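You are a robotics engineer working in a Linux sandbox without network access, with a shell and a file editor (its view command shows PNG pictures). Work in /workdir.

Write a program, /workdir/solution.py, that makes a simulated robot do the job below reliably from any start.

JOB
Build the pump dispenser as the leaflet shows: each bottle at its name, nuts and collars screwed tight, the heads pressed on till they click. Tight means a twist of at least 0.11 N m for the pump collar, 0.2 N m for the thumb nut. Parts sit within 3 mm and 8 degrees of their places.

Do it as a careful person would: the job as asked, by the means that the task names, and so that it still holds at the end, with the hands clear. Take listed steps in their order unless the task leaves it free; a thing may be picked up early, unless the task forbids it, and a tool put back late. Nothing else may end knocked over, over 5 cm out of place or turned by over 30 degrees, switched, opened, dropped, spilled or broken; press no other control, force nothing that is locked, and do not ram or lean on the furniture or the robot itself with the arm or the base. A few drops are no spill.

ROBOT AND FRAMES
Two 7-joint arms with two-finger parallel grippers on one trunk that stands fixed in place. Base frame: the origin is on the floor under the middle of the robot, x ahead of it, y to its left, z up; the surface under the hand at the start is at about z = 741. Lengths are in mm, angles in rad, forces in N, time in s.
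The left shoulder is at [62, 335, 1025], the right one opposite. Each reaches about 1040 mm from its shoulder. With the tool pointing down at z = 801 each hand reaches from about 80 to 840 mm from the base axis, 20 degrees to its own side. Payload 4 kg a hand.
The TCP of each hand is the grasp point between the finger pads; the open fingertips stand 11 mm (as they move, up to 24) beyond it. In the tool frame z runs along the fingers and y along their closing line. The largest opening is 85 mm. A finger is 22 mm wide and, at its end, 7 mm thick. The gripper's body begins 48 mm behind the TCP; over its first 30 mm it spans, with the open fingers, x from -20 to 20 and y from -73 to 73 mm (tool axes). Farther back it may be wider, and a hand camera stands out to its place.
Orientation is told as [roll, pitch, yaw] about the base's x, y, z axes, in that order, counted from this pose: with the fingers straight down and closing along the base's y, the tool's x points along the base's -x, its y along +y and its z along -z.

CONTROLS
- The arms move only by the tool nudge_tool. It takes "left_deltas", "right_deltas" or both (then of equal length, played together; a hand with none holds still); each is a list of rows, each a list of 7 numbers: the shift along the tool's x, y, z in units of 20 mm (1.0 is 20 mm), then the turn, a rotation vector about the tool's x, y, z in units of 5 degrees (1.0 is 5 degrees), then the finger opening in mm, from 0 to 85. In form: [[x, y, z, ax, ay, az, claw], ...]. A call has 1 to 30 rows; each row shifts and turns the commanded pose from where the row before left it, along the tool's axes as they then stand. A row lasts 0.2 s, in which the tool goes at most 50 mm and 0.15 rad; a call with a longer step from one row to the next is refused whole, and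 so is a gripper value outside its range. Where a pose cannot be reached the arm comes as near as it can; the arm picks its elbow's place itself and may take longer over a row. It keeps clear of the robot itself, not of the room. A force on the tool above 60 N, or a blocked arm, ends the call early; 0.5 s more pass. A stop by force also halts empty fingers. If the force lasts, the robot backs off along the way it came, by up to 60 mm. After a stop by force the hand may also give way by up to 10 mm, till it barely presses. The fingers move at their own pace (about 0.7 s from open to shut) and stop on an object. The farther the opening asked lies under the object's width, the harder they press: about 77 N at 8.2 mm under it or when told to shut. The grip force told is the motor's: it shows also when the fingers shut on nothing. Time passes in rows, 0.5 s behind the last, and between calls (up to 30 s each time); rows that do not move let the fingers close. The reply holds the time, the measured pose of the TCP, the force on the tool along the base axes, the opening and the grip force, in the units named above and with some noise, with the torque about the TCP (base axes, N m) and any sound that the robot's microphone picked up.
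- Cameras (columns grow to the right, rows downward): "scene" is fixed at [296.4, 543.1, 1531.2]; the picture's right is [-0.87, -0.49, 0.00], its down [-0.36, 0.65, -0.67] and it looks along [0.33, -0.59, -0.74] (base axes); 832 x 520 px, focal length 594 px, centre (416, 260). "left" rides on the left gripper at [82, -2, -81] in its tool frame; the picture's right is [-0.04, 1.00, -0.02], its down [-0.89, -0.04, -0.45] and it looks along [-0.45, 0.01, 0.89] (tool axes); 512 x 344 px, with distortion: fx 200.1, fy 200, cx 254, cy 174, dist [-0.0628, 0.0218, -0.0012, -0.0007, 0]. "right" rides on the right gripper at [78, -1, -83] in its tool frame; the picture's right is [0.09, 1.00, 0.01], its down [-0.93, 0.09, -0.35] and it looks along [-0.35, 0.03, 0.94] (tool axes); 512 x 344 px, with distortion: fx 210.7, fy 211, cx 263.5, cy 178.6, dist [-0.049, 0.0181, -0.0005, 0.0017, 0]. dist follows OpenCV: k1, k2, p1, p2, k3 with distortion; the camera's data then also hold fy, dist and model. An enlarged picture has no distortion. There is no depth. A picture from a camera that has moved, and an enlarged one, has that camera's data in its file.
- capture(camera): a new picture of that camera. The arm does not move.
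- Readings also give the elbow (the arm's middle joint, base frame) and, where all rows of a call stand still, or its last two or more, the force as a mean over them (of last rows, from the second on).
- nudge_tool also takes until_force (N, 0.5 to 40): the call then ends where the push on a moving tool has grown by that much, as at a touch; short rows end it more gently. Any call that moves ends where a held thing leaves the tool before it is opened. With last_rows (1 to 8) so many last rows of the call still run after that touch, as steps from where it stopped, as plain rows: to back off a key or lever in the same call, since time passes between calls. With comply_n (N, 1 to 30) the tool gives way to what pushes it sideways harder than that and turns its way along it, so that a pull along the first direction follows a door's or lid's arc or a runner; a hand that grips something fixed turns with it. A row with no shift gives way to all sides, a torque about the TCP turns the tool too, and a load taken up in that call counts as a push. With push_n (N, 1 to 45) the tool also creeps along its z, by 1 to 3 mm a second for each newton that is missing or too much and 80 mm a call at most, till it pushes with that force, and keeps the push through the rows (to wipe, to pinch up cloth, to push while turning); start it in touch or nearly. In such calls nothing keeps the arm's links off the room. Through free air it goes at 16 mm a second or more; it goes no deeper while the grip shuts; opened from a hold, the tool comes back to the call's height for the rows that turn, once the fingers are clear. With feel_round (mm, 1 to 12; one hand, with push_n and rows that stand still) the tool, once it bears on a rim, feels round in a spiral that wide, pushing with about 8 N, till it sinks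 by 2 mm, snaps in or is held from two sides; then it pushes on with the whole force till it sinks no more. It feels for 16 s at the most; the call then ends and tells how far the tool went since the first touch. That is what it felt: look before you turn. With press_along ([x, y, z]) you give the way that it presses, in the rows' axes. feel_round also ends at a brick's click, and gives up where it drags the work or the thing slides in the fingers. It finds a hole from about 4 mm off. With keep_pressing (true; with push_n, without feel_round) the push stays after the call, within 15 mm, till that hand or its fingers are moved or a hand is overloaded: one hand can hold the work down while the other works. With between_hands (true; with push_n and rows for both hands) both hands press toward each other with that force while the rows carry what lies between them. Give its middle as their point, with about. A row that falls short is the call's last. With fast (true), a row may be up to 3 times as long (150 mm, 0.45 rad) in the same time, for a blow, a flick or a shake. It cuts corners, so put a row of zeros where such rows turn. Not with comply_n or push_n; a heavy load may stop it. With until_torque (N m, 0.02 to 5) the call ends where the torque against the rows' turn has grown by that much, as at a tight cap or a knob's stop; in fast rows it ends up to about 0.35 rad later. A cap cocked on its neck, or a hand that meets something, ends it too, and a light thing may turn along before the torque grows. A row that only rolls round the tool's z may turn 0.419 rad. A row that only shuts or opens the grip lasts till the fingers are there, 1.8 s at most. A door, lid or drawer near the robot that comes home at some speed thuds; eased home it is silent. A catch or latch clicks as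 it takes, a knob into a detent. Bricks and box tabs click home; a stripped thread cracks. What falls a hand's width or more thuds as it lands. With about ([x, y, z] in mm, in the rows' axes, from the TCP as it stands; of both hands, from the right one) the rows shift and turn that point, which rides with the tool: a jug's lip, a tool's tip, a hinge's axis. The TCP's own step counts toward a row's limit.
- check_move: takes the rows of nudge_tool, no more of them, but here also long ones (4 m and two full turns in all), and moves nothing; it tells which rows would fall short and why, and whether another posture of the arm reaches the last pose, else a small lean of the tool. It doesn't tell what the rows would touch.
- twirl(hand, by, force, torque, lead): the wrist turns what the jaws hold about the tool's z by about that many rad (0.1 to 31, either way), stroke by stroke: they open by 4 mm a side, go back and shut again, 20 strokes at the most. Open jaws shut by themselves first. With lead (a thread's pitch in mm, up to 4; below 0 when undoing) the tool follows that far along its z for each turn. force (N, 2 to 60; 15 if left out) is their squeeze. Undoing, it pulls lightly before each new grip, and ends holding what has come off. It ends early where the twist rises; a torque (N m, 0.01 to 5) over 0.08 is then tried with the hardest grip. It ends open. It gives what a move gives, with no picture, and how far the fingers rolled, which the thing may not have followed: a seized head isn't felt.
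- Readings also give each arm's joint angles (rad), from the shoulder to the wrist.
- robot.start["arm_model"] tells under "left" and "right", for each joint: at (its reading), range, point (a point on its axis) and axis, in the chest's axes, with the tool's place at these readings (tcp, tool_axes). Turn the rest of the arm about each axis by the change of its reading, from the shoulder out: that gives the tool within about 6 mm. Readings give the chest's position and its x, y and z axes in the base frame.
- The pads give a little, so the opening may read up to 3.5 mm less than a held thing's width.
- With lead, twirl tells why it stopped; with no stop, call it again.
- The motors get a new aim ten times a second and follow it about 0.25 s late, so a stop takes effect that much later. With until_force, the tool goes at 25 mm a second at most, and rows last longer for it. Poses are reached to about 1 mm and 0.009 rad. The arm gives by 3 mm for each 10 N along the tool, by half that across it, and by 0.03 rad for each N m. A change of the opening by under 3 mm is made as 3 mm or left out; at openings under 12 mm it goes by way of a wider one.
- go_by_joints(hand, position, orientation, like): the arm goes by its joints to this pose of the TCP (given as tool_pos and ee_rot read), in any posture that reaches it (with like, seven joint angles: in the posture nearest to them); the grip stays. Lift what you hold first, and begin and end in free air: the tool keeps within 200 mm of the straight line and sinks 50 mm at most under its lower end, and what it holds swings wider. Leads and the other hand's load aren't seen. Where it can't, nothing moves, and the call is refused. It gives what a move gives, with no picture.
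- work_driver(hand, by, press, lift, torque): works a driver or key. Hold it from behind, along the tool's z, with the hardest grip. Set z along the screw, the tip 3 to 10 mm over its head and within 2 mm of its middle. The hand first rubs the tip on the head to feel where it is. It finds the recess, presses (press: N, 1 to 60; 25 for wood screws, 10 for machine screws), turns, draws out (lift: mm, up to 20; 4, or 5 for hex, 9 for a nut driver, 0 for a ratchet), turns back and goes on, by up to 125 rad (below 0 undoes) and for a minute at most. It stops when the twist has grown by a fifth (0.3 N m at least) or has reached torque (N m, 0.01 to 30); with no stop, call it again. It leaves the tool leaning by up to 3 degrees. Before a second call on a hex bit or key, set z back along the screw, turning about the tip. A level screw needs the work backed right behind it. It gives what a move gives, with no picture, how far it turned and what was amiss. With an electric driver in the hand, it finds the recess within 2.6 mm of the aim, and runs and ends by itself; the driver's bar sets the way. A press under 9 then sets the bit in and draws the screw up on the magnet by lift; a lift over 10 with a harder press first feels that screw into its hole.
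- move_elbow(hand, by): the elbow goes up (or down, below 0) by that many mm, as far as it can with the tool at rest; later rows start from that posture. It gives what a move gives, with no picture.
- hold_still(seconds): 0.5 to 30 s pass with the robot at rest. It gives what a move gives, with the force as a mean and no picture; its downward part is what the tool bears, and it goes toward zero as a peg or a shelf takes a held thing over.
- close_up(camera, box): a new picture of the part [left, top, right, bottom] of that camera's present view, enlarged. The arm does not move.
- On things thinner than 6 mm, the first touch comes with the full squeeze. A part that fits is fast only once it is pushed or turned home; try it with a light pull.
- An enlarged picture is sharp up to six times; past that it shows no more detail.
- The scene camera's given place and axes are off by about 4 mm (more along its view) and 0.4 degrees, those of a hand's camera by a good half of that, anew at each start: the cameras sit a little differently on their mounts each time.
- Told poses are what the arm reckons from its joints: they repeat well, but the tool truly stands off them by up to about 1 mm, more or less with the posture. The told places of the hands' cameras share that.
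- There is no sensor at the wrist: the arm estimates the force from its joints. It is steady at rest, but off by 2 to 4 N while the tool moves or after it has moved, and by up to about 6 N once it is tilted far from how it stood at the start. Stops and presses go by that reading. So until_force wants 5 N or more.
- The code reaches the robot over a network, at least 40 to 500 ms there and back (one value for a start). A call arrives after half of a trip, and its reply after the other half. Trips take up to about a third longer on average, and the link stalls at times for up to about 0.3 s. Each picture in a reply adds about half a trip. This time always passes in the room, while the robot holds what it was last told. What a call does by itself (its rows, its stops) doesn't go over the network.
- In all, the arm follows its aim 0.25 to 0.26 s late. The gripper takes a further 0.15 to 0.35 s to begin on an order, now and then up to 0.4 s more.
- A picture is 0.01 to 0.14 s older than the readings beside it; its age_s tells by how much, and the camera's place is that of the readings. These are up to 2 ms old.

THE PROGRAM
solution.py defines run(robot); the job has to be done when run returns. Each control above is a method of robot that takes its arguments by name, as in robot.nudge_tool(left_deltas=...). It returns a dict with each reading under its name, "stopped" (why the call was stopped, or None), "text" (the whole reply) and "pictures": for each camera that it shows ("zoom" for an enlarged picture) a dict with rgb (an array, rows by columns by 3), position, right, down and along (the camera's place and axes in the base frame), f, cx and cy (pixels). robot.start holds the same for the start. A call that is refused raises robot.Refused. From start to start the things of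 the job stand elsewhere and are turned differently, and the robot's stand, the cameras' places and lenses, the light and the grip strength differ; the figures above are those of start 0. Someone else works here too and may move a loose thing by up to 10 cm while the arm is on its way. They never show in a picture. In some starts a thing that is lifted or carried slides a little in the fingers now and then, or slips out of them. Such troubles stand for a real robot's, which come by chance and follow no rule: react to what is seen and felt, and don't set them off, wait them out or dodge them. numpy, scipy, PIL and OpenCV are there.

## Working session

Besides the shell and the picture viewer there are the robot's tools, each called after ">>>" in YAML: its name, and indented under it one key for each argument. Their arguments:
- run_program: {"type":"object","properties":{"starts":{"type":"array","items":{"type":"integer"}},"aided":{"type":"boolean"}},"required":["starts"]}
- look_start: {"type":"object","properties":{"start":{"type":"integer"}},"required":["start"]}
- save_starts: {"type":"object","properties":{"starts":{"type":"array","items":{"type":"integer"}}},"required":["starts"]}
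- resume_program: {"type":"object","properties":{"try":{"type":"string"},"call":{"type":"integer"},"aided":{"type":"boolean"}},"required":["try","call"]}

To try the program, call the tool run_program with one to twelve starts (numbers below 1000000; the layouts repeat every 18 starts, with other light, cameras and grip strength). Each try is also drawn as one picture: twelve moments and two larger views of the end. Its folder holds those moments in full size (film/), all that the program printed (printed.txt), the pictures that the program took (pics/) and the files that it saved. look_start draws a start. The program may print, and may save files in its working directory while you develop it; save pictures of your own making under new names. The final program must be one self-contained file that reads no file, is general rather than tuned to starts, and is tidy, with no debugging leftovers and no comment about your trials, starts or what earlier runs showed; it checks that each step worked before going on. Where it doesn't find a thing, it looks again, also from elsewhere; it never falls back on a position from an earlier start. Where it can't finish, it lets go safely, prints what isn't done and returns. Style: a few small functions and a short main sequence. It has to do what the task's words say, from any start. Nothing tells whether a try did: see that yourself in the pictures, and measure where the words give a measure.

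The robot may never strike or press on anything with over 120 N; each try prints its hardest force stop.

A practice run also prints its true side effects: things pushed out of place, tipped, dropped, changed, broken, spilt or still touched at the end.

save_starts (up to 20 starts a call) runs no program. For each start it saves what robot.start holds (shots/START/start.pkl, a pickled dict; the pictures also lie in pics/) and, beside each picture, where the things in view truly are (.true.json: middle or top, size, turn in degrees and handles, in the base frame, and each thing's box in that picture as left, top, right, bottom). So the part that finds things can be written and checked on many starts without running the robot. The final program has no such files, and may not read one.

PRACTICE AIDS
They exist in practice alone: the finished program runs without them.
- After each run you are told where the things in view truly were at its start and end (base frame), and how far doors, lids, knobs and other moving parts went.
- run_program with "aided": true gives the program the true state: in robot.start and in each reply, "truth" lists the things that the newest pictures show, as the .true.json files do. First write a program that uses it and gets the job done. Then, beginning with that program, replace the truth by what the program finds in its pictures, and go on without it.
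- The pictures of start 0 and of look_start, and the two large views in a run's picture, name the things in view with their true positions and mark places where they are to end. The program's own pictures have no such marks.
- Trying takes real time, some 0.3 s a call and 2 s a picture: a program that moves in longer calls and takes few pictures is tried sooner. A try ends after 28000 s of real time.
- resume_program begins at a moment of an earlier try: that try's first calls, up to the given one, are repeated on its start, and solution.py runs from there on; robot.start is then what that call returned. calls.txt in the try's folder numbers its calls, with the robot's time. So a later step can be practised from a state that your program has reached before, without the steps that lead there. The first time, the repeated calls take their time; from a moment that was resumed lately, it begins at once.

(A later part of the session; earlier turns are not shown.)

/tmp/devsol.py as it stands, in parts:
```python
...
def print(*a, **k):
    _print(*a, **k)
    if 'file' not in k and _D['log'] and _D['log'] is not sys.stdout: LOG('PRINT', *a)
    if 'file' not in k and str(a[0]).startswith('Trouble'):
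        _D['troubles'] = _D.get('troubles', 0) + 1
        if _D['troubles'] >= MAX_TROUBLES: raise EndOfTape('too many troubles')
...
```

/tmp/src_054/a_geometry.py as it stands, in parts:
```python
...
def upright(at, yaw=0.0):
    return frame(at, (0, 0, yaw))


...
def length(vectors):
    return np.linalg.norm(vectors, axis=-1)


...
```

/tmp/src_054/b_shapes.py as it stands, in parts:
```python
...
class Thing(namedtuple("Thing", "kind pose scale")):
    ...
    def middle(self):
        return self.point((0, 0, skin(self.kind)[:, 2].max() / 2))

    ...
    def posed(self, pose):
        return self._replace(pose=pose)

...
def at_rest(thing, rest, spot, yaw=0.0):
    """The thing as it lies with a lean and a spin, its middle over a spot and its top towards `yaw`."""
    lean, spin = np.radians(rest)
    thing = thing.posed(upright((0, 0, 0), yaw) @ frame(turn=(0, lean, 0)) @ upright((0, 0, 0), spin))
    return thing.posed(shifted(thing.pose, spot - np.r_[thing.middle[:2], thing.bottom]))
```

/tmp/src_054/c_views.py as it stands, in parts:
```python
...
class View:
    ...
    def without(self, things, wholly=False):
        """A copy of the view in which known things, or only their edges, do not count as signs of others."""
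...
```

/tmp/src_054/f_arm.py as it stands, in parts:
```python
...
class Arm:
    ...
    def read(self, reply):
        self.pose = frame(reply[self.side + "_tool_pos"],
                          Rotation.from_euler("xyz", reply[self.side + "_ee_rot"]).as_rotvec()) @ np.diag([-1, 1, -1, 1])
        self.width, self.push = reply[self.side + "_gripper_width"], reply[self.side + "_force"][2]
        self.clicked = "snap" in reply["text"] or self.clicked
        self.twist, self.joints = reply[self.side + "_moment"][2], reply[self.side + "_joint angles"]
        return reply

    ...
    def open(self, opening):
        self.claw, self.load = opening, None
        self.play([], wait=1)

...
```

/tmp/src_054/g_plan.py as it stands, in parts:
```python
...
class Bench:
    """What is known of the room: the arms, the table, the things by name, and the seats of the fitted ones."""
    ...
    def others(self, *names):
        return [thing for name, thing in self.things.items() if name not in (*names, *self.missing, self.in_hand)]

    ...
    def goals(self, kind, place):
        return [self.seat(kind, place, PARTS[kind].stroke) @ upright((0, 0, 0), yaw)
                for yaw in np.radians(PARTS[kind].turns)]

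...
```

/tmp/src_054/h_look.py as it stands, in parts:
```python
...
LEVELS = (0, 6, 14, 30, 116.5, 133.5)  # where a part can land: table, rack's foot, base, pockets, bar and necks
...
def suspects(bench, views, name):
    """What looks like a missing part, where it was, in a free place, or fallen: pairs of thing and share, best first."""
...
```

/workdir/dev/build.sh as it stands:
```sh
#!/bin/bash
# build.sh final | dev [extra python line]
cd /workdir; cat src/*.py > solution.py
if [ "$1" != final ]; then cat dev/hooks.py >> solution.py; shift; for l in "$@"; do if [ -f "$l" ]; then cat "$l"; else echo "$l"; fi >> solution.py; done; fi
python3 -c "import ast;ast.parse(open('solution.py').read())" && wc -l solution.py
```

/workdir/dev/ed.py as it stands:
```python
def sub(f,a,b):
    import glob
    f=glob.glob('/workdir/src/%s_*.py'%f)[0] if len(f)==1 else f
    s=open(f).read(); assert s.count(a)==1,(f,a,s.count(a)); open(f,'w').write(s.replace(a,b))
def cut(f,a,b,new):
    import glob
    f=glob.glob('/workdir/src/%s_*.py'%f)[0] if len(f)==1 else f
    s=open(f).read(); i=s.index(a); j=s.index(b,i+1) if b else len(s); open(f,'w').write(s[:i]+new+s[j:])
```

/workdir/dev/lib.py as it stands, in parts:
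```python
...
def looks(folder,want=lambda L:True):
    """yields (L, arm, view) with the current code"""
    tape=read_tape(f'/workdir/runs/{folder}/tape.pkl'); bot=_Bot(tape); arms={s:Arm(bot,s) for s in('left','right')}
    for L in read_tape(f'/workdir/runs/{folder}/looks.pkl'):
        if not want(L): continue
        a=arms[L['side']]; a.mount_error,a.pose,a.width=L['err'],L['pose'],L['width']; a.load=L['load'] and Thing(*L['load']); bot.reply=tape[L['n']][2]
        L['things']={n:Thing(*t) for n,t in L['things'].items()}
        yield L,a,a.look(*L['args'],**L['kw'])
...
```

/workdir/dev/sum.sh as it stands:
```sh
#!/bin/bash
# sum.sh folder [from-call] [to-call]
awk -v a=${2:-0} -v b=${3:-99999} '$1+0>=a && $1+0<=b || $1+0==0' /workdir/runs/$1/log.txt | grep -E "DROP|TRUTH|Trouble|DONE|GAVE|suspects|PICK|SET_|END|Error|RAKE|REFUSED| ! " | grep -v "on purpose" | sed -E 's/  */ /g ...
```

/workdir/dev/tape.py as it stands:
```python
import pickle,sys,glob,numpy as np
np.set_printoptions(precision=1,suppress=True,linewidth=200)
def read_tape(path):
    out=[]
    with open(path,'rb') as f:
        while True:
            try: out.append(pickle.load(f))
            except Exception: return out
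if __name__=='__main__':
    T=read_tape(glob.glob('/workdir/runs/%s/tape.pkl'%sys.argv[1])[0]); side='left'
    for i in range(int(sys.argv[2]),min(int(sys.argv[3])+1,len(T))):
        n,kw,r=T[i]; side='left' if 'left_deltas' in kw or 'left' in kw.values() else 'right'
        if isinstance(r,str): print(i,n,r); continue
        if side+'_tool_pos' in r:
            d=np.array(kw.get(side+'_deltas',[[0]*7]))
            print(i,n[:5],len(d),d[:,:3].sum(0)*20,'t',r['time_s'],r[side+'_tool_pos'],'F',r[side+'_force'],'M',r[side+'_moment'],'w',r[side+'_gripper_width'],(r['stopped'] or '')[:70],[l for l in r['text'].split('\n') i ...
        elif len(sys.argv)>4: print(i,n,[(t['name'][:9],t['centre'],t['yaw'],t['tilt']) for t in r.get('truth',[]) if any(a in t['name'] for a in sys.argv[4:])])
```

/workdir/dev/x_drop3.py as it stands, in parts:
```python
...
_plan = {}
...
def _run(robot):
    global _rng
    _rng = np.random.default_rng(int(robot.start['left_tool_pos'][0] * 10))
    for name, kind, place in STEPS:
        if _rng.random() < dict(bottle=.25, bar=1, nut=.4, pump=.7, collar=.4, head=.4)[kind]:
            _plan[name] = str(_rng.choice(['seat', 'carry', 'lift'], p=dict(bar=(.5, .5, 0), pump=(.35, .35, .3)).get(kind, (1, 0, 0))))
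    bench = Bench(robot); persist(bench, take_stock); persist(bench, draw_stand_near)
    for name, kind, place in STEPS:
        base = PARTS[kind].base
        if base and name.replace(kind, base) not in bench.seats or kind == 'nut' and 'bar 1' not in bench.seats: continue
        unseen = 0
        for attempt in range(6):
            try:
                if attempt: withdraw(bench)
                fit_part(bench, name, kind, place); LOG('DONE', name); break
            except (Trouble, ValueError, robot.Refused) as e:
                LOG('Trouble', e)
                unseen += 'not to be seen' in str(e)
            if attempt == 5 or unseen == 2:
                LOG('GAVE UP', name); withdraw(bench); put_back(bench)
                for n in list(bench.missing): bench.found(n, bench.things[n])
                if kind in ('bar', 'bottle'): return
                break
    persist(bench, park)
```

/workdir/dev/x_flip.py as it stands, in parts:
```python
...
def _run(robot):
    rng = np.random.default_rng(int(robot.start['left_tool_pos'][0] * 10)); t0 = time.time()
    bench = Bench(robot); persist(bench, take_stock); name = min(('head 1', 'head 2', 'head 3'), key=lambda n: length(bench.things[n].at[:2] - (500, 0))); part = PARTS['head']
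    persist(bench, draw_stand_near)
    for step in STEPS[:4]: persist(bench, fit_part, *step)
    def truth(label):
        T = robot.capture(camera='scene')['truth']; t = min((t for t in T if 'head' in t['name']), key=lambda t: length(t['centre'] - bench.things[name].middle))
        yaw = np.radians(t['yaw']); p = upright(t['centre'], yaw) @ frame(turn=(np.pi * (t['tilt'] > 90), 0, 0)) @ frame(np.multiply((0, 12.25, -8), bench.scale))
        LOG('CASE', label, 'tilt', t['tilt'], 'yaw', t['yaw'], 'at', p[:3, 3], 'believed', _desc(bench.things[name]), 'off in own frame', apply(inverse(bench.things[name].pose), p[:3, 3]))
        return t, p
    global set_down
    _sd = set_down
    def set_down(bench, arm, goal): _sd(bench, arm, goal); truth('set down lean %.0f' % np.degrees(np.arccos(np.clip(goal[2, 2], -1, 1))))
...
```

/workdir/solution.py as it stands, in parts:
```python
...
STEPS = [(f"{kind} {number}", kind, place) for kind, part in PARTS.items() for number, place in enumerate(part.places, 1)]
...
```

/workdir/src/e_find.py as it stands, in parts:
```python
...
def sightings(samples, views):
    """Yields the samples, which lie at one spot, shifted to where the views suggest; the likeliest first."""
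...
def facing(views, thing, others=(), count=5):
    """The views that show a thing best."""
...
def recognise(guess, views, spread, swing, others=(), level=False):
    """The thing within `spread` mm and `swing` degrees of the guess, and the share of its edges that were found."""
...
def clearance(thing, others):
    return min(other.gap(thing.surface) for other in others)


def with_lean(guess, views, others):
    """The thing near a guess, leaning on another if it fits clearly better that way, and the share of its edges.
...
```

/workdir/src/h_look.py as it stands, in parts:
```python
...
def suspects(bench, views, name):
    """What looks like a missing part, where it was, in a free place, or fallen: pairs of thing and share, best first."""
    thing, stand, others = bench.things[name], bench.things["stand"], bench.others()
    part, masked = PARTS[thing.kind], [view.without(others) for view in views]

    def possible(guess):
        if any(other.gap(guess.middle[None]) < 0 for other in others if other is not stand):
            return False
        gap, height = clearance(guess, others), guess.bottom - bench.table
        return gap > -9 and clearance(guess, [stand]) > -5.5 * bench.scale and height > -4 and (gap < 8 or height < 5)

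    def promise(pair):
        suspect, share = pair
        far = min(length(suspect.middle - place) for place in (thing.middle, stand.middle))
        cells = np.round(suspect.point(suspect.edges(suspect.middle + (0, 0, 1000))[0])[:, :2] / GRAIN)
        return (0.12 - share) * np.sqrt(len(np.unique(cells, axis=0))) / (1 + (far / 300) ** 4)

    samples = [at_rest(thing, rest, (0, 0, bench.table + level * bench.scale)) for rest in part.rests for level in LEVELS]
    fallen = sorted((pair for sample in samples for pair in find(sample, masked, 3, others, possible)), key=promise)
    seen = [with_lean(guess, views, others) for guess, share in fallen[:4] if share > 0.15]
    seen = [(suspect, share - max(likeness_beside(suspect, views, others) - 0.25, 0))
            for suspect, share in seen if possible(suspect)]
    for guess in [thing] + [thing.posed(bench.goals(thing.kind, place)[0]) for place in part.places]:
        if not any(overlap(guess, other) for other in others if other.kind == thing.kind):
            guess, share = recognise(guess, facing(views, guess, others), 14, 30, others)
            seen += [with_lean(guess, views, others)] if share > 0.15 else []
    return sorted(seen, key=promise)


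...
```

View /tmp/a.png

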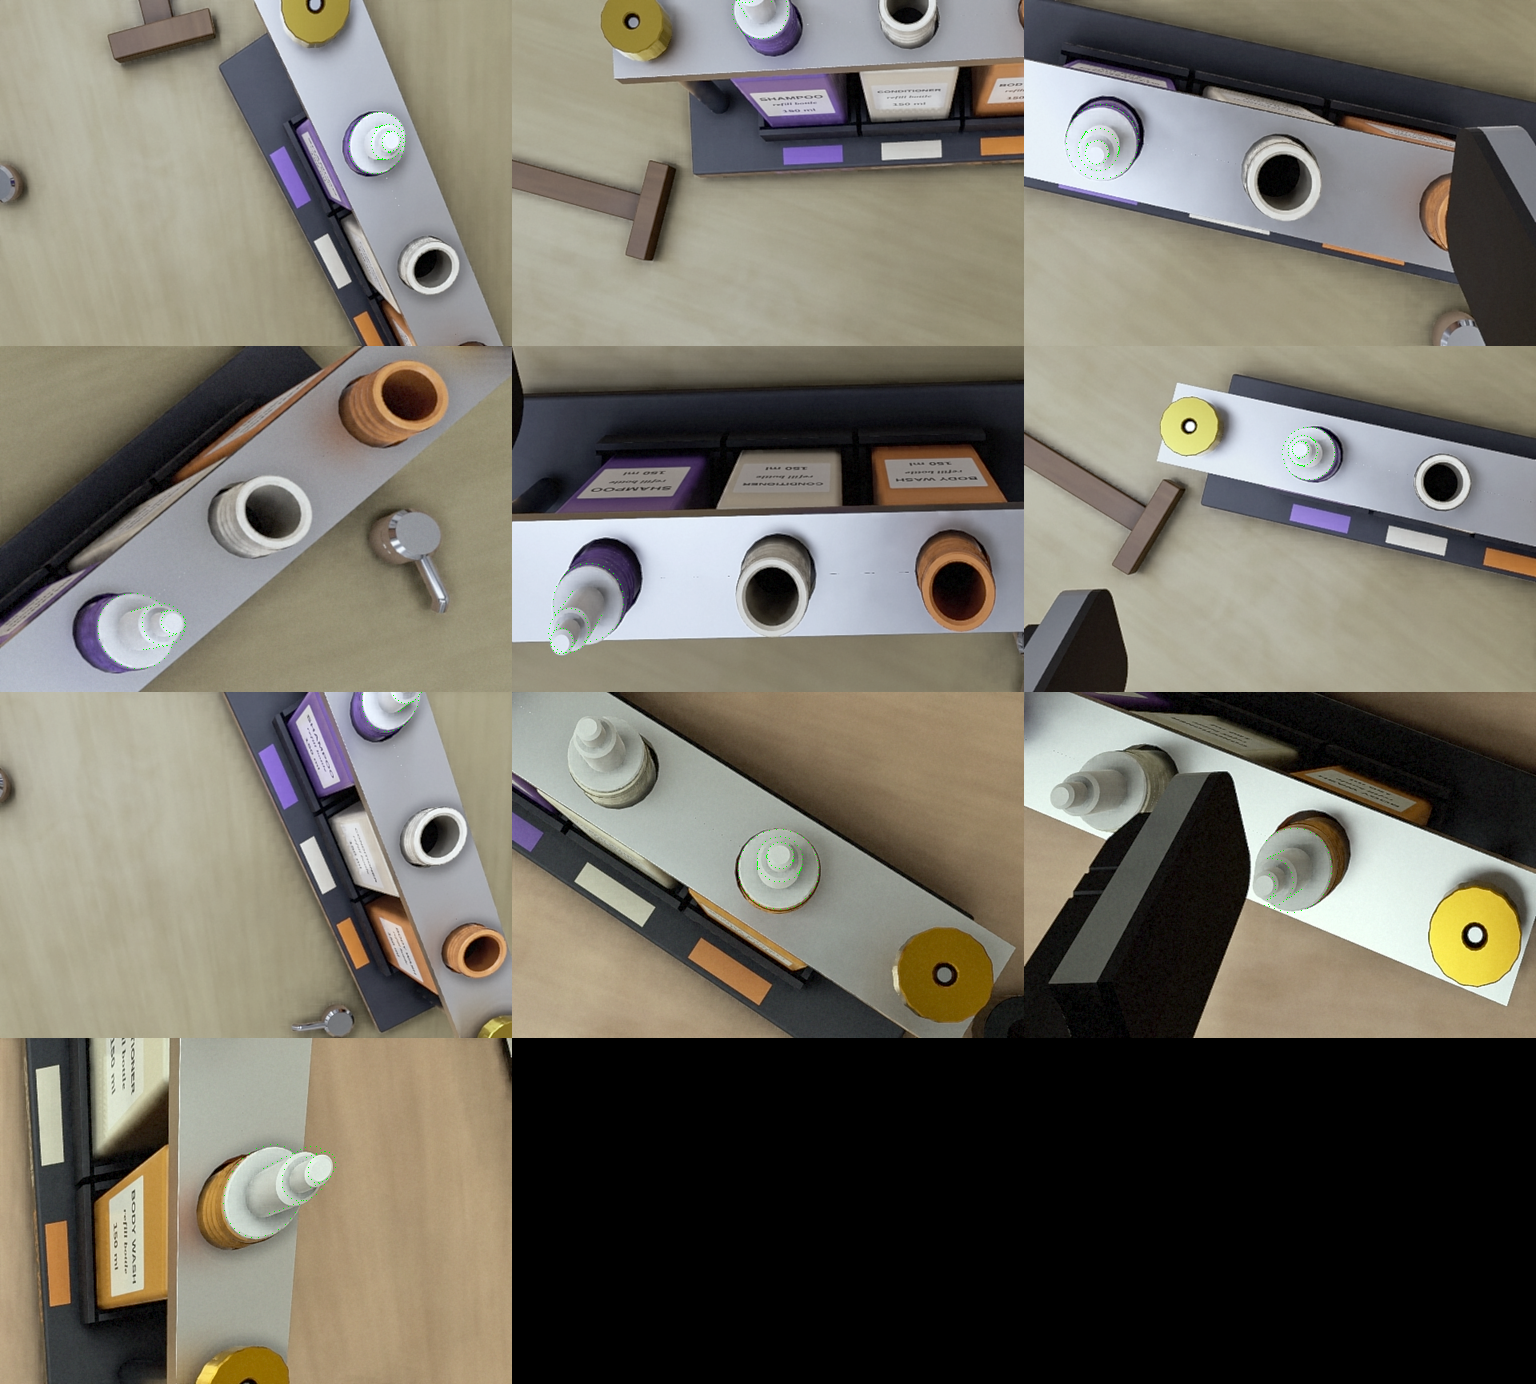

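```bash
cd /workdir && python3 - <<'E'
exec(open('dev/ed.py').read())
sub('h','''            seen += [with_lean(guess, views, others)] if share > 0.15 else []
''','''            seen += [(guess, share - 0.1), with_lean(guess, views, others)] if share > 0.15 else []
''')
sub('h','''    samples = [at_rest(thing, rest, (0, 0, bench.table + level * bench.scale)) for rest in part.rests for level in LEVELS]
''','''    samples = [at_rest(thing, rest, (0, 0, bench.table + level * bench.scale))
               for rest in sorted({(0, 0), *part.rests}) for level in LEVELS]
''')
E
cat > /tmp/c5.py <<'E'
import sys
exec(open('/workdir/dev/lib.py').read())
def one(d,lo,hi,name,zoom):
    X=list(looks(d,lambda L:lo<=L['n']<=hi and bool(L['args'])==zoom)); L=X[-1][0]; views=[v for _,_,v in X]; b=Bench(X[0][1].robot)
    b.things,b.missing,b.seats,b.table=L['things'],L['missing'],L['seats'],L['table']; b.scale=b.things['stand'].scale
    if lo>600 and d.endswith('1022'): b.things['pump 1']=b.things['pump 1'].posed(b.goals('pump',-60)[0])
    t=time.time(); S=suspects(b,views,name)
    print(d,lo,name,'%.0fs'%(time.time()-t),' | '.join('%s l%.0f %.2f'%(s.middle.round(),np.degrees(s.lean),q) for s,q in S[:6]),flush=True)
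for a in eval(sys.argv[1]): one(*a)
E
export OMP_NUM_THREADS=1
(timeout 500 python3 /tmp/c5.py "[('054_start1022',633,671,'pump 2',False),('054_start1022',478,516,'pump 1',False),('054_start1022',530,537,'pump 1',True),('054_start1001',345,390,'pump 1',False)]" &
timeout 500 python3 /tmp/c5.py "[('054_start1015',260,299,'bar 1',False),('054_start1020',500,542,'pump 2',False),('054_start1001',833,870,'collar 1',False)]"; wait)
```

```text
054_start1022 633 pump 2 25s [ 651. -101.  825.] l0 0.14 | [342.  39. 791.] l0 0.16 | [848. 571. 739.] l86 0.27 | [848. 571. 739.] l86 0.27 | [ 664. -154.  825.] l0 0.12 | [ 654. -100.  825.] l0 0.11
054_start1015 260 bar 1 40s [661. -76. 845.] l0 0.67 | [661. -76. 845.] l0 0.57 | [543. 125. 738.] l5 0.13 | [543. 125. 742.] l9 0.10
054_start1022 478 pump 1 31s [639. -46. 825.] l0 0.42 | [639. -46. 825.] l0 0.29 | [591. -29. 744.] l87 0.16 | [ 644. -102.  816.] l11 0.17 | [650. -98. 825.] l0 0.15 | [554. 619. 741.] l84 0.25
054_start1022 530 pump 1 27s [640. -46. 825.] l0 0.51 | [640. -46. 825.] l0 0.37 | [ 649. -105.  817.] l8 0.25 | [ 698. -133.  765.] l84 0.22 | [ 658. -155.  826.] l12 0.24 | [ 666. -153.  825.] l0 0.19
054_start1020 500 pump 2 48s [ 847. -181.  805.] l0 0.47 | [ 847. -180.  805.] l0 0.37 | [704. -35. 750.] l79 0.21 | [694. -60. 746.] l86 0.21 | [704. -31. 749.] l77 0.20 | [687.  58. 830.] l0 0.13
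054_start1001 345 pump 1 38s [ 794. -123.  745.] l84 0.64 | [498.  95. 749.] l86 0.22 | [ 771. -193.  813.] l0 0.21 | [682.  41. 837.] l12 0.18 | [668. -13. 839.] l0 0.14 | [668. -13. 839.] l0 0.13
054_start1001 833 collar 1 36s [690. 111. 880.] l5 0.43 | [690. 111. 881.] l0 0.43 | [671. -13. 868.] l6 0.24 | [682.  46. 875.] l4 0.21 | [671. -12. 881.] l0 0.16 | [682.  47. 881.] l0 0.12
```

```bash
cd /workdir && cat > /tmp/c6.py <<'E'
exec(open('/workdir/dev/lib.py').read())
d,lo,hi,name='054_start1022',633,671,'pump 2'
X=list(looks(d,lambda L:lo<=L['n']<=hi and not L['args'])); L=X[-1][0]; views=[v for _,_,v in X]; b=Bench(X[0][1].robot)
b.things,b.missing,b.seats,b.table=L['things'],L['missing'],L['seats'],L['table']; b.scale=b.things['stand'].scale
b.things['pump 1']=b.things['pump 1'].posed(b.goals('pump',-60)[0]); others=b.others(); masked=[v.without(others) for v in views]
T=b.things[name].posed(upright((630,-131,750)))
r,s=recognise(T,facing(masked,T,others),2,10,others); print(r.middle,s,[ (x.middle,np.degrees(x.lean),q) for x,q in [with_lean(r,views,others)]], clearance(T,others))
for lev in LEVELS:
    S=at_rest(T,(0,0),(0,0,b.table+lev*b.scale))
    for vv in (masked,views):
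      for i,g in enumerate(itertools.islice(sightings([S],vv),200)):
        if length(g.middle[:2]-T.middle[:2])<8: print(lev,vv is masked,i,g.middle,recognise(g,facing(vv,g,others),2,10,others)[1]); break
E
python3 /tmp/c6.py
```

```text
[ 628.3 -129.4  808.5] 0.19390581717451524 [(array([ 628.1, -129.7,  808.5]), np.float64(0.0), np.float64(0.31517241379310346))] -1.3363371870002076
0 True 148 [ 624.  -136.   790.5] 0.1452513966480447
0 False 36 [ 630.  -132.   790.5] 0.24493927125506074
6 True 80 [ 624.  -134.   796.2] 0.14078374455732948
6 False 35 [ 626.  -134.   796.2] 0.26395173453996984
14 True 24 [ 628.  -130.   803.7] 0.19425444596443228
14 False 7 [ 628.  -132.   803.7] 0.3564213564213564
30 True 34 [ 628.  -130.   818.8] 0.13854595336076816
30 False 8 [ 626.  -128.   818.8] 0.25616438356164384
```

```bash
cd /workdir && python3 - <<'E'
exec(open('dev/ed.py').read())
sub('h','''    samples = [at_rest(thing, rest, (0, 0, bench.table + level * bench.scale))
               for rest in sorted({(0, 0), *part.rests}) for level in LEVELS]
''','''    samples = [at_rest(thing, rest, (0, 0, bench.table + level * bench.scale)) for rest in part.rests for level in LEVELS]
''')
s=open('dev/x_drop3.py').read()
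a=s.index("    for name, kind, place in STEPS:\n        if _rng"); b=s.index("    bench = Bench(robot)")
s=s[:a]+"    _plan['bar 1'] = 'seat'\n"+s[b:].replace("in STEPS:","in STEPS[:4]:")
open('dev/x_drop4.py','w').write(s)
E
dev/build.sh dev dev/x_drop4.py; tail -22 solution.py
```

```text
2004 solution.py
def _run(robot):
    global _rng
    _rng = np.random.default_rng(int(robot.start['left_tool_pos'][0] * 10))
    _plan['bar 1'] = 'seat'
    bench = Bench(robot); persist(bench, take_stock); persist(bench, draw_stand_near)
    for name, kind, place in STEPS[:4]:
        base = PARTS[kind].base
        if base and name.replace(kind, base) not in bench.seats or kind == 'nut' and 'bar 1' not in bench.seats: continue
        unseen = 0
        for attempt in range(6):
            try:
                if attempt: withdraw(bench)
                fit_part(bench, name, kind, place); LOG('DONE', name); break
            except (Trouble, ValueError, robot.Refused) as e:
                LOG('Trouble', e)
                unseen += 'not to be seen' in str(e)
            if attempt == 5 or unseen == 2:
                LOG('GAVE UP', name); withdraw(bench); put_back(bench)
                for n in list(bench.missing): bench.found(n, bench.things[n])
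                if kind in ('bar', 'bottle'): return
                break
    persist(bench, park)
```

>>> run_program:
  starts: [1000,1019]
  aided: true

```text
start 1000: the program ran to its end; ended at 614 s after 254 calls; force stops 0; side effects: none; picture: runs/055_start1000/film.png
truly, at the start (base frame, mm): dispenser stand middle [721.0, -41.0, 797.0], turned -93.0 degrees; shampoo refill bottle middle [737.0, 167.0, 793.0], turned -72.0 degrees; dip tube pump middle [747.0, -260.0, 806.0], turned 174.0 degrees; conditioner refill bottle middle [649.0, 376.0, 793.0], turned -118.0 degrees; dip tube pump middle [745.0, -305.0, 806.0], turned -70.0 degrees; body wash refill bottle middle [803.0, 266.0, 793.0], turned -52.0 degrees; dip tube pump middle [743.0, -350.0, 806.0], turned 136.0 degrees; locking bar middle [459.0, 182.0, 747.0], turned 105.0 degrees; pump collar middle [670.0, -198.0, 746.0], turned -101.0 degrees; pump head middle [550.0, -77.0, 744.0], turned -110.0 degrees; pump collar middle [640.0, -257.0, 746.0], turned -101.0 degrees; pump head middle [552.0, -270.0, 744.0], turned -69.0 degrees; pump collar middle [682.0, -362.0, 746.0], turned -108.0 degrees; pump head middle [629.0, 181.0, 744.0], turned 79.0 degrees; thumb nut middle [627.0, -208.0, 743.0], turned -62.0 degrees; thumb nut middle [590.0, 290.0, 743.0], turned -103.0 degrees
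truly, at the end (base frame, mm): dispenser stand middle [681.0, -33.0, 797.0], turned -87.0 degrees; shampoo refill bottle middle [678.0, 24.0, 806.0], turned -87.0 degrees; dip tube pump middle [747.0, -260.0, 806.0], turned 174.0 degrees; conditioner refill bottle middle [681.0, -32.0, 806.0], turned -87.0 degrees; dip tube pump middle [745.0, -305.0, 806.0], turned -70.0 degrees; body wash refill bottle middle [684.0, -89.0, 806.0], turned -88.0 degrees; dip tube pump middle [743.0, -350.0, 806.0], turned 136.0 degrees; locking bar middle [682.0, -32.0, 843.0], turned 93.0 degrees; pump collar middle [670.0, -198.0, 746.0], turned -101.0 degrees; pump head middle [550.0, -77.0, 744.0], turned -110.0 degrees; pump collar middle [640.0, -257.0, 746.0], turned -101.0 degrees; pump head middle [552.0, -270.0, 744.0], turned -69.0 degrees; pump collar middle [682.0, -362.0, 746.0], turned -108.0 degrees; pump head middle [629.0, 181.0, 744.0], turned 79.0 degrees; thumb nut middle [627.0, -208.0, 743.0], turned -62.0 degrees; thumb nut middle [590.0, 290.0, 743.0], turned -103.0 degrees

start 1019: the program ran to its end; ended at 488 s after 202 calls; force stops 0; side effects: none; picture: runs/055_start1019/film.png
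truly, at the start (base frame, mm): dispenser stand middle [700.0, 56.0, 804.0], turned -88.0 degrees; shampoo refill bottle middle [725.0, 357.0, 799.0], turned 120.0 degrees; dip tube pump middle [774.0, -195.0, 815.0], turned -27.0 degrees; conditioner refill bottle middle [634.0, 257.0, 799.0], turned 122.0 degrees; dip tube pump middle [776.0, -245.0, 815.0], turned 101.0 degrees; body wash refill bottle middle [730.0, 456.0, 799.0], turned -68.0 degrees; dip tube pump middle [779.0, -296.0, 815.0], turned 116.0 degrees; locking bar middle [480.0, 104.0, 751.0], turned -76.0 degrees; pump collar middle [654.0, -136.0, 747.0], turned -82.0 degrees; pump head middle [499.0, -141.0, 744.0], turned -46.0 degrees; pump collar middle [693.0, -216.0, 747.0], turned -58.0 degrees; pump head middle [655.0, 352.0, 744.0], turned -109.0 degrees; pump collar middle [685.0, -331.0, 747.0], turned -101.0 degrees; pump head middle [591.0, -156.0, 744.0], turned -76.0 degrees; thumb nut middle [571.0, 295.0, 743.0], turned -101.0 degrees; thumb nut middle [479.0, -245.0, 743.0], turned -103.0 degrees
truly, at the end (base frame, mm): dispenser stand middle [675.0, 49.0, 804.0], turned -99.0 degrees; shampoo refill bottle middle [686.0, 112.0, 814.0], turned 81.0 degrees; dip tube pump middle [774.0, -195.0, 815.0], turned -27.0 degrees; conditioner refill bottle middle [675.0, 48.0, 814.0], turned 81.0 degrees; dip tube pump middle [776.0, -245.0, 815.0], turned 101.0 degrees; body wash refill bottle middle [665.0, -14.0, 814.0], turned -99.0 degrees; dip tube pump middle [779.0, -296.0, 815.0], turned 116.0 degrees; locking bar middle [677.0, 50.0, 856.0], turned -99.0 degrees; pump collar middle [654.0, -136.0, 747.0], turned -82.0 degrees; pump head middle [499.0, -141.0, 744.0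], turned -46.0 degrees; pump collar middle [693.0, -216.0, 747.0], turned -58.0 degrees; pump head middle [655.0, 352.0, 744.0], turned -109.0 degrees; pump collar middle [685.0, -331.0, 747.0], turned -101.0 degrees; pump head middle [591.0, -156.0, 744.0], turned -76.0 degrees; thumb nut middle [571.0, 295.0, 743.0], turned -101.0 degrees; thumb nut middle [479.0, -245.0, 743.0], turned -103.0 degrees
```

```bash
cd /workdir; for s in 1000 1019; do echo == $s; dev/sum.sh 055_start$s | cut -c1-170 | head -40; done
```

```text
== 1000
0 ! UNFOLD left [-0.068, 0.534, -0.712, 1.309, 0.342, 1.422, 2.517]
21 ! UNFOLD right [-0.988, 0.239, -0.707, 1.703, 0.161, 1.257, 0.243]
56 PICK_UP bottle 1 left side60 tilt7
74 DONE bottle 1
74 PICK_UP bottle 2 left side75 tilt7
93 DONE bottle 2
93 PICK_UP bottle 3 left side45 tilt15
114 DONE bottle 3
114 PICK_UP bar 1 right side0 tilt7
117 TRUTH locking bar [372, 213, 740] yaw 101 tilt 0
117 Trouble the bar 1 is not where it was
163 suspects 18s bar@[373 213. 738] y101 l1.1 0.68 | bar@[373 213. 738] y101 l1.1 0.67 
163 PICK_UP bar 1 right side0 tilt7
181 DROP seat 3/3 bar@[681 -31 870. ] y92 l1.1
189 TRUTH locking bar [681, -33, 843] yaw 93 tilt 0
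224 suspects 68s bar@[681 -33 839] y-87 l1.3 0.60 | bar@[681 -33 839] y-87 l1.3 0.51 
230 suspects 40s bar@[681 -33 840] y-87 l0.3 0.57 | bar@[681 -33 840] y-87 l0.3 0.52 
230 PICK_UP bar 1 right side-180 tilt7
251 DONE bar 1
254 END real 643
== 1019
0 ! UNFOLD left [-0.012, 0.297, -0.609, 1.473, 0.169, 1.426, 2.541]
21 ! UNFOLD right [-0.846, 0.213, -0.515, 1.709, 0.103, 1.246, 0.309]
56 PICK_UP bottle 1 left side-105 tilt0
76 DONE bottle 1
76 PICK_UP bottle 2 left side-120 tilt7
97 DONE bottle 2
97 PICK_UP bottle 3 left side75 tilt7
115 DONE bottle 3
115 PICK_UP bar 1 left side-180 tilt0
130 DROP seat 3/3 bar@[676 51 884] y80 l0.3
137 TRUTH locking bar [676, 51, 881] yaw -99 tilt 2
172 suspects 75s bar@[675 50 876] y80 l2.6 0.61 | bar@[676 50. 875] y-99 l1.8 0.54 
179 suspects 38s bar@[676 49 876] y-99 l3.8 0.71 | bar@[675 50 876] y80 l2.2 0.64 
179 PICK_UP bar 1 right side-180 tilt15
199 DONE bar 1
202 END real 518
```

```bash
cd /workdir && cp -r src /tmp/src_055 && cat src/a_geometry.py src/c_views.py src/f_arm.py
```

```text
"""Builds the pump dispenser: bottles, locking bar, thumb nuts, pumps, collars and heads.

The hand cameras find the parts by fitting their shapes to edges. Each part is then picked up, looked at in the
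fingers, lowered into its place by feel, and looked at again. One hand steadies the stand while the other turns a
thread. A step that does not work out raises Trouble and is begun anew, with a fresh look. `run` is at the end.

Poses are 4 x 4 matrices in the base frame, lengths are in mm and angles in rad.
"""
import copy
import itertools
from collections import namedtuple
from functools import lru_cache

import cv2
import numpy as np
from scipy.spatial.transform import Rotation


class Trouble(Exception):
    """A step did not work out; it may be tried again."""


# ---------------------------------------------------------------- poses

def frame(at=(0, 0, 0), turn=(0, 0, 0)):
    pose = np.eye(4)
    pose[:3, :3], pose[:3, 3] = Rotation.from_rotvec(turn).as_matrix(), at
    return pose


def upright(at, yaw=0.0):
    return frame(at, (0, 0, yaw))


def hand_pose(at, yaw, tilt=0.0):
    """Fingers down, the camera on the side `yaw`, the fingertips swung that way by `tilt`."""
    return upright(at, yaw) @ frame(turn=(0, -tilt, 0)) @ frame(turn=(np.pi, 0, 0))


def shifted(pose, by):
    return frame(by) @ pose


def raised(pose, by):
    return shifted(pose, (0, 0, by))


def apply(pose, points):
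    return np.asarray(points, float) @ pose[:3, :3].T + pose[:3, 3]


def turn_of(pose):
    return Rotation.from_matrix(pose[:3, :3]).as_rotvec()


def heading(vector):
    return np.arctan2(vector[1], vector[0])


def wrapped(angle):
    return (angle + np.pi) % (2 * np.pi) - np.pi


def length(vectors):
    return np.linalg.norm(vectors, axis=-1)


def unit(vectors):
    return vectors / (length(vectors)[..., None] + 1e-12)


inverse = np.linalg.inv


# ---------------------------------------------------------------- pictures

class View:
    """A picture without distortion, with the camera's pose and what the hand hides in it."""

    def __init__(self, picture, arm):
        self.told, self.arm = np.eye(4), arm
        self.told[:3] = np.transpose([picture[k] for k in ("right", "down", "along", "position")])
        self.pose = self.told @ arm.mount_error
        self.f, self.middle = picture["f"], np.array([picture["cx"], picture["cy"]]) - 0.5
        self.rgb = np.asarray(picture["rgb"], np.uint8)
        self.open, self.telling = np.ones((2, *self.rgb.shape[:2]), np.uint8)
        if "dist" in picture:
            self.straighten(picture["fy"], np.asarray(picture["dist"], float))
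        self.tone = cv2.GaussianBlur(np.sqrt(self.rgb.astype(np.float32) + 4), (0, 0), 0.7)

    def straighten(self, fy, dist):
        cx, cy = self.middle
        lens, plain = ([[self.f, 0, cx], [0, f, cy], [0, 0, 1]] for f in (fy, self.f))
        maps = cv2.initUndistortRectifyMap(np.array(lens), dist, None, np.array(plain),
                                           self.open.shape[::-1], cv2.CV_32FC1)
        self.rgb = cv2.remap(self.rgb, *maps, cv2.INTER_CUBIC, borderMode=cv2.BORDER_REPLICATE)
        self.open = cv2.remap(self.open, *maps, cv2.INTER_NEAREST)

    @property
    def eye(self):
        return self.pose[:3, 3]

    def project(self, points):
        local = (points - self.eye) @ self.pose[:3, :3]
        return self.middle + self.f * local[..., :2] / np.maximum(local[..., 2:], 1e-3)

    def hide(self, points):
        hull = cv2.convexHull(np.clip(self.project(points), -9e3, 9e3).astype(np.int32))
        cv2.fillConvexPoly(self.open, hull, 0)
        cv2.polylines(self.open, [hull], True, 0, 5)

    def hide_thing(self, thing):
        for solid in SHAPES[thing.kind].solids:
            foot = outline(solid, 3.0)[0]
            self.hide(thing.point(np.vstack([foot, foot + (0, 0, solid.high - solid.low)])))

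    def without(self, things, wholly=False):
        """A copy of the view in which known things, or only their edges, do not count as signs of others."""
        view = copy.copy(self)
        view.open, view.telling = self.open.copy(), self.telling.copy()
        for thing in things:
            if wholly or not SHAPES[thing.kind].rims:
                view.hide_thing(thing)
                continue
            spots = thing.point(shown_edges(self, thing, ())[0])
            for pixel, far in zip(np.round(self.project(spots)).astype(int).tolist(), length(spots - self.eye)):
                cv2.circle(view.telling, pixel, int(1 + 1.8 * self.f / far), 0, -1)
        return view

    def shows(self, pixels):
        return sample(self.open, pixels, cv2.INTER_NEAREST, cv2.BORDER_CONSTANT) > 0

    def tells(self, pixels):
        return self.shows(pixels) & (sample(self.telling, pixels, cv2.INTER_NEAREST) > 0)


def sample(image, pixels, how=cv2.INTER_LINEAR, border=cv2.BORDER_REPLICATE):
    grid = np.clip(pixels, -9e3, 9e3).astype(np.float32).reshape(len(pixels), -1, 2)
    return cv2.remap(image, grid, None, how, borderMode=border).reshape(pixels.shape[:-1] + image.shape[2:])


def features(view):
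    """Rays, in the camera's frame, to the marked spots of a picture, and what these look like."""
    sift = cv2.SIFT_create(1500, contrastThreshold=0.008, enable_precise_upscale=True)
    spots, looks = sift.detectAndCompute(cv2.cvtColor(view.rgb, cv2.COLOR_RGB2GRAY),
                                         cv2.erode(view.open, np.ones((9, 9))))
    flat = (np.array([spot.pt for spot in spots]) - view.middle) / view.f
    return unit(np.c_[flat, np.ones(len(flat))]), looks


def shared_spots(views):
    """For each spot seen twice: the numbers of the two views, and the two rays."""
    found = [features(view) for view in views]
    numbers, rays = [], []
    for i, j in itertools.combinations(range(len(views)), 2):
        if length(views[i].eye - views[j].eye) > 30:
            for best, second in cv2.BFMatcher().knnMatch(found[i][1], found[j][1], k=2):
                if best.distance < 0.8 * second.distance:
                    numbers.append((i, j))
                    rays.append((found[i][0][best.queryIdx], found[j][0][best.trainIdx]))
    return np.array(numbers), np.array(rays)


def crossings(cameras, numbers, rays):
    """Where each pair of rays meets, and by what angle the two miss each other."""
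    a, b = np.einsum("nkij,nkj->kni", cameras[numbers][..., :3, :3], rays)
    eyes = cameras[numbers][..., :3, 3]
    base, across = eyes[:, 1] - eyes[:, 0], np.cross(a, b)
    miss = (across * base).sum(1) / np.hypot(length(np.cross(a, base)), length(np.cross(b, base)))
    far = (np.cross(base, b) * across).sum(1) / (across ** 2).sum(1)
    return eyes[:, 0] + far[:, None] * a, miss


def calibrate(views):
    """Corrects the told poses of the hand cameras, in arms and views. Gives the points in the room that views share."""
    told, owners = np.array([view.told for view in views]), [int(view.arm.sign < 0) for view in views]
    numbers, rays = shared_spots(views)

    def errors(x, size):
        return np.array([frame(shift, turn / 500) for shift, turn in size * x.reshape(-1, 2, 3)])

    def meet(x):
        """The crossings with some errors of the two mounts and smaller ones of each pose of an arm."""
        return crossings(told @ errors(x[12:], 0.25) @ errors(x[:12], 2)[owners], numbers, rays)

    x = np.zeros(12 + 6 * len(views))
    for tolerance in (0.006, 0.0025, 0.0012, 0.0012):
        points, miss = meet(x)
        good = (abs(miss) < 5 * tolerance) & (abs(points[:, 2] - 830) < 170)
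        numbers, rays = numbers[good], rays[good]
        x = improve(lambda x: meet(x)[1] / tolerance, x, 0.4)
    for view, error in zip(views, errors(x[:12], 2)[owners]):
        view.arm.mount_error, view.pose = error, view.told @ error
    points, miss = meet(x)
    return points[abs(miss) < 0.002]


# ---------------------------------------------------------------- the arms

UPPER_ARM, FOREARM, WRIST, REACH = 420.8, 314.3, 309.5, 729


def glide(start, goal, step, winding=0):
    """The poses, one for each row, on the straight way to a goal, with `winding` more turns about the tool's z."""
    change = inverse(start) @ goal
    swing = np.cross((0, 0, 1), change[:3, 2])
    swing = unit(swing) * np.arctan2(length(swing), change[2, 2])
    twist = turn_of(frame(turn=-swing) @ change)[2] + 2 * np.pi * winding
    rows = int(np.ceil(max(1, length(change[:3, 3]) / step, np.hypot(length(swing), twist) / 0.14)))
    return [start @ frame(change[:3, 3] * t, swing * t) @ frame(turn=(0, 0, twist * t))
            for t in np.arange(1, rows + 1) / rows]


class Arm:
    """One arm with its gripper and camera. `load` is the thing that it holds, posed in the tool frame."""

    def __init__(self, robot, side):
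        self.robot, self.side, self.sign = robot, side, 1 if side == "left" else -1
        self.shoulder = np.array([60, 330 * self.sign, 1025])
        self.home = hand_pose((400, 480 * self.sign, 1030), 0)
        self.claw, self.load, self.clicked, self.mount_error, self.surveys = 85, None, False, np.eye(4), 0
        self.read(robot.start)
        self.lens = robot.start["pictures"][side]
        self.mount = inverse(self.pose) @ View(self.lens, self).told

    def read(self, reply):
        self.pose = frame(reply[self.side + "_tool_pos"],
                          Rotation.from_euler("xyz", reply[self.side + "_ee_rot"]).as_rotvec()) @ np.diag([-1, 1, -1, 1])
        self.width, self.push = reply[self.side + "_gripper_width"], reply[self.side + "_force"][2]
        self.clicked = "snap" in reply["text"] or self.clicked
        self.twist, self.joints = reply[self.side + "_moment"][2], reply[self.side + "_joint angles"]
        return reply

    @property
    def held(self):
        return self.load.posed(self.pose @ self.load.pose)

    @property
    def grips(self):
        return self.load is not None and -4.5 < self.width - width_of(self.load) < 3

    @property
    def contorted(self):
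        """Whether the elbow has swung aside or the wrist has bent over, unlike what `posture` reckons with."""
        return abs(self.joints[2]) > 0.9 or abs(self.joints[4]) > 2.1 or self.joints[5] < 0.2

    def above(self, pose):
        return self.pose[2, 3] - pose[2, 3]

    def posture(self, poses):
        """For tool poses, with the elbow up: the wrist's distance from the shoulder, its bend, inward bend and roll."""
        wrist = poses[..., :3, 3] - WRIST * poses[..., :3, 2] - self.shoulder
        reach, way = length(wrist), unit(wrist)
        up = unit((0, 0, 1) - way * way[..., 2:])
        angle = np.arccos(np.clip((FOREARM ** 2 + reach ** 2 - UPPER_ARM ** 2) / (2 * FOREARM * reach), -1, 1))[..., None]
        forearm, inward = way * np.cos(angle) - up * np.sin(angle), -way * np.sin(angle) - up * np.cos(angle)
        x, y, z = np.einsum("...i,...ij->j...", forearm, poses[..., :3, :3])
        return reach, np.arccos(np.clip(z, -1, 1)), (inward * poses[..., :3, 2]).sum(-1), -np.arctan2(y, x)

    def strain(self, poses):
        """How awkward tool poses are: 0 if easy, infinite if out of reach."""
        reach, bend, inward, roll = self.posture(poses)
        excesses = ((reach - 690) / 40, (0.6 - bend) / 0.3, (0.2 - inward) / 0.25, abs(roll) / 2.5)
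        return np.where((reach > REACH) | (reach < 280) | (bend > 1.97), np.inf, (np.maximum(excesses, 0) ** 2).sum(0))

    def within_reach(self, pose):
        """The pose, drawn in on its level as far as is needed to reach it."""
        inward = unit((self.shoulder - pose[:3, 3]) * (1, 1, 0))
        tries = np.repeat([pose], 50, 0)
        tries[:, :3, 3] += np.outer(np.arange(50) * 5, inward)
        return tries[np.isfinite(self.strain(tries)).argmax()]

    def winding(self, goal):
        """The whole turns to add on the way to a goal so that the wrist keeps off its stops."""
        poses = np.array([self.pose] + glide(self.pose, goal, 40))
        rolls = np.unwrap([self.sign * self.joints[6], *self.posture(poses)[3]])
        return -int(np.sign(rolls[-1])) if abs(rolls[-1]) > max(np.pi, abs(rolls[1]) + 0.2) else 0

    def play(self, poses, wait=0, **stops):
        """Goes through the poses and rests for `wait` rows. Gives the last reply."""
        steps = [inverse(a) @ b for a, b in zip([self.pose] + poses, poses)] + [np.eye(4)] * wait
        rows = [np.r_[step[:3, 3] / 20, np.degrees(turn_of(step)) / 5, self.claw].tolist() for step in steps]
        for first in range(0, len(rows), 30):
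            reply = self.read(self.robot.nudge_tool(**{self.side + "_deltas": rows[first:first + 30]}, **stops))
            if self.load and not self.grips:
                raise Trouble(f"the {self.load.kind} is no longer held")
            if reply["stopped"]:
                if not stops:
                    raise Trouble(reply["stopped"])
                break
        return reply

    def move(self, goal, step=20, wait=0, **stops):
        return self.play(glide(self.pose, goal, step, self.winding(goal)), wait, **stops)

    def nudge(self, down=0.0, turn=0.0):
        """Shifts and turns the arm's aim, also where the tool cannot follow."""
        return self.move(raised(self.pose, -down) @ frame(turn=(0, 0, turn)), 4, wait=1)

    def settle(self, goal):
        """Takes up what the joints' friction has left of the way to a goal."""
        for _ in range(2):
            if length(goal[:3, 3] - self.pose[:3, 3]) > 0.5 or length(turn_of(inverse(goal) @ self.pose)) > 0.006:
                self.move(goal, 10, wait=2)
        self.check_at(goal, 4)

    def check_at(self, goal, within):
        if length(goal[:3, 3] - self.pose[:3, 3]) > within:
            raise Trouble(f"the {self.side} hand does not get to where it should")

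    def unfold(self):
        """Takes the hand home and brings the arm into the posture that `posture` reckons with."""
        self.move(self.home, 35)
        self.read(self.robot.go_by_joints(hand=self.side, position=self.home[:3, 3].tolist(),
                                          orientation=[0, 0, np.pi], like=[0, 0.3, 0, 1.7, 0, 1.25, 0]))

    def feel_to(self, goal, force=6):
        """Goes gently towards a goal. Tells whether it touched something."""
        self.clicked = False
        return bool(self.move(goal, 4, until_force=force)["stopped"])

    def feel_round(self):
        """Feels round on a rim for the hole, and goes down into it."""
        self.play([], wait=2, push_n=10, feel_round=5, press_along=(-self.pose[2, :3]).tolist())

    def bear_down(self, force):
        """Presses harder step by step, up to a force or a click."""
        for _ in range(10):
            if self.push < force and not self.clicked:
                self.nudge(down=4)

    def press_home(self):
        """Presses the load down ever harder, turning it to and fro so that it does not jam. Tells whether it clicked."""
        for force in (14, 22, 30, 38):
            self.bear_down(force)
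            if not self.clicked:
                at, turns = self.held.at, (0.05, 0.05, 0, -0.05, -0.05, 0) * 3
                self.play([upright(at, turn) @ shifted(self.pose, -at) for turn in turns], wait=1)
        self.ease_off()
        return self.clicked

    def ease_off(self):
        for _ in range(15):
            if self.push > 8:
                self.nudge(down=-max(self.push / 4, 3))

    def open(self, opening):
        self.claw, self.load = opening, None
        self.play([], wait=1)

    def shut(self):
        self.claw = 0
        self.play([], wait=1)

    def twirl(self, **how):
        reply = self.read(self.robot.twirl(hand=self.side, **how))
        self.claw = min(self.width, 85)
        return reply

    def look(self, spot=None, field=None, at_load=False):
        """The whole view of the camera, or an enlarged one that is `field` mm high round a spot."""
        if spot is None:
            picture = self.robot.capture(camera=self.side)["pictures"][self.side]
        else:
            picture = self.robot.close_up(camera=self.side, box=self.box_round(spot, field))["pictures"]["zoom"]
        view = View(picture, self)
        for low, high in hand_boxes(min(self.width, 85))[:5]:
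            margin = np.sign(high - low) * 2.5
            view.hide(apply(self.pose, list(itertools.product(*zip(low - margin * (1, 0.4, 1), high + margin)))))
        if self.load and not at_load:
            view.hide_thing(self.held)
        return view

    def box_round(self, spot, field):
        local = apply(inverse(self.pose @ self.mount), spot)
        flat, size = local[:2] / local[2], np.array(np.shape(self.lens["rgb"])[1::-1])
        flat *= 1 + self.lens["dist"][0] * (flat @ flat) + self.lens["dist"][1] * (flat @ flat) ** 2
        half = size / 2 * np.clip(field * self.lens["f"] / local[2] / size[1], 1 / 6, 0.8)
        middle = np.clip(flat * self.lens["f"] + (self.lens["cx"], self.lens["cy"]), half, size - half)
        return [int(value) for value in np.r_[middle - half, middle + half]]
```

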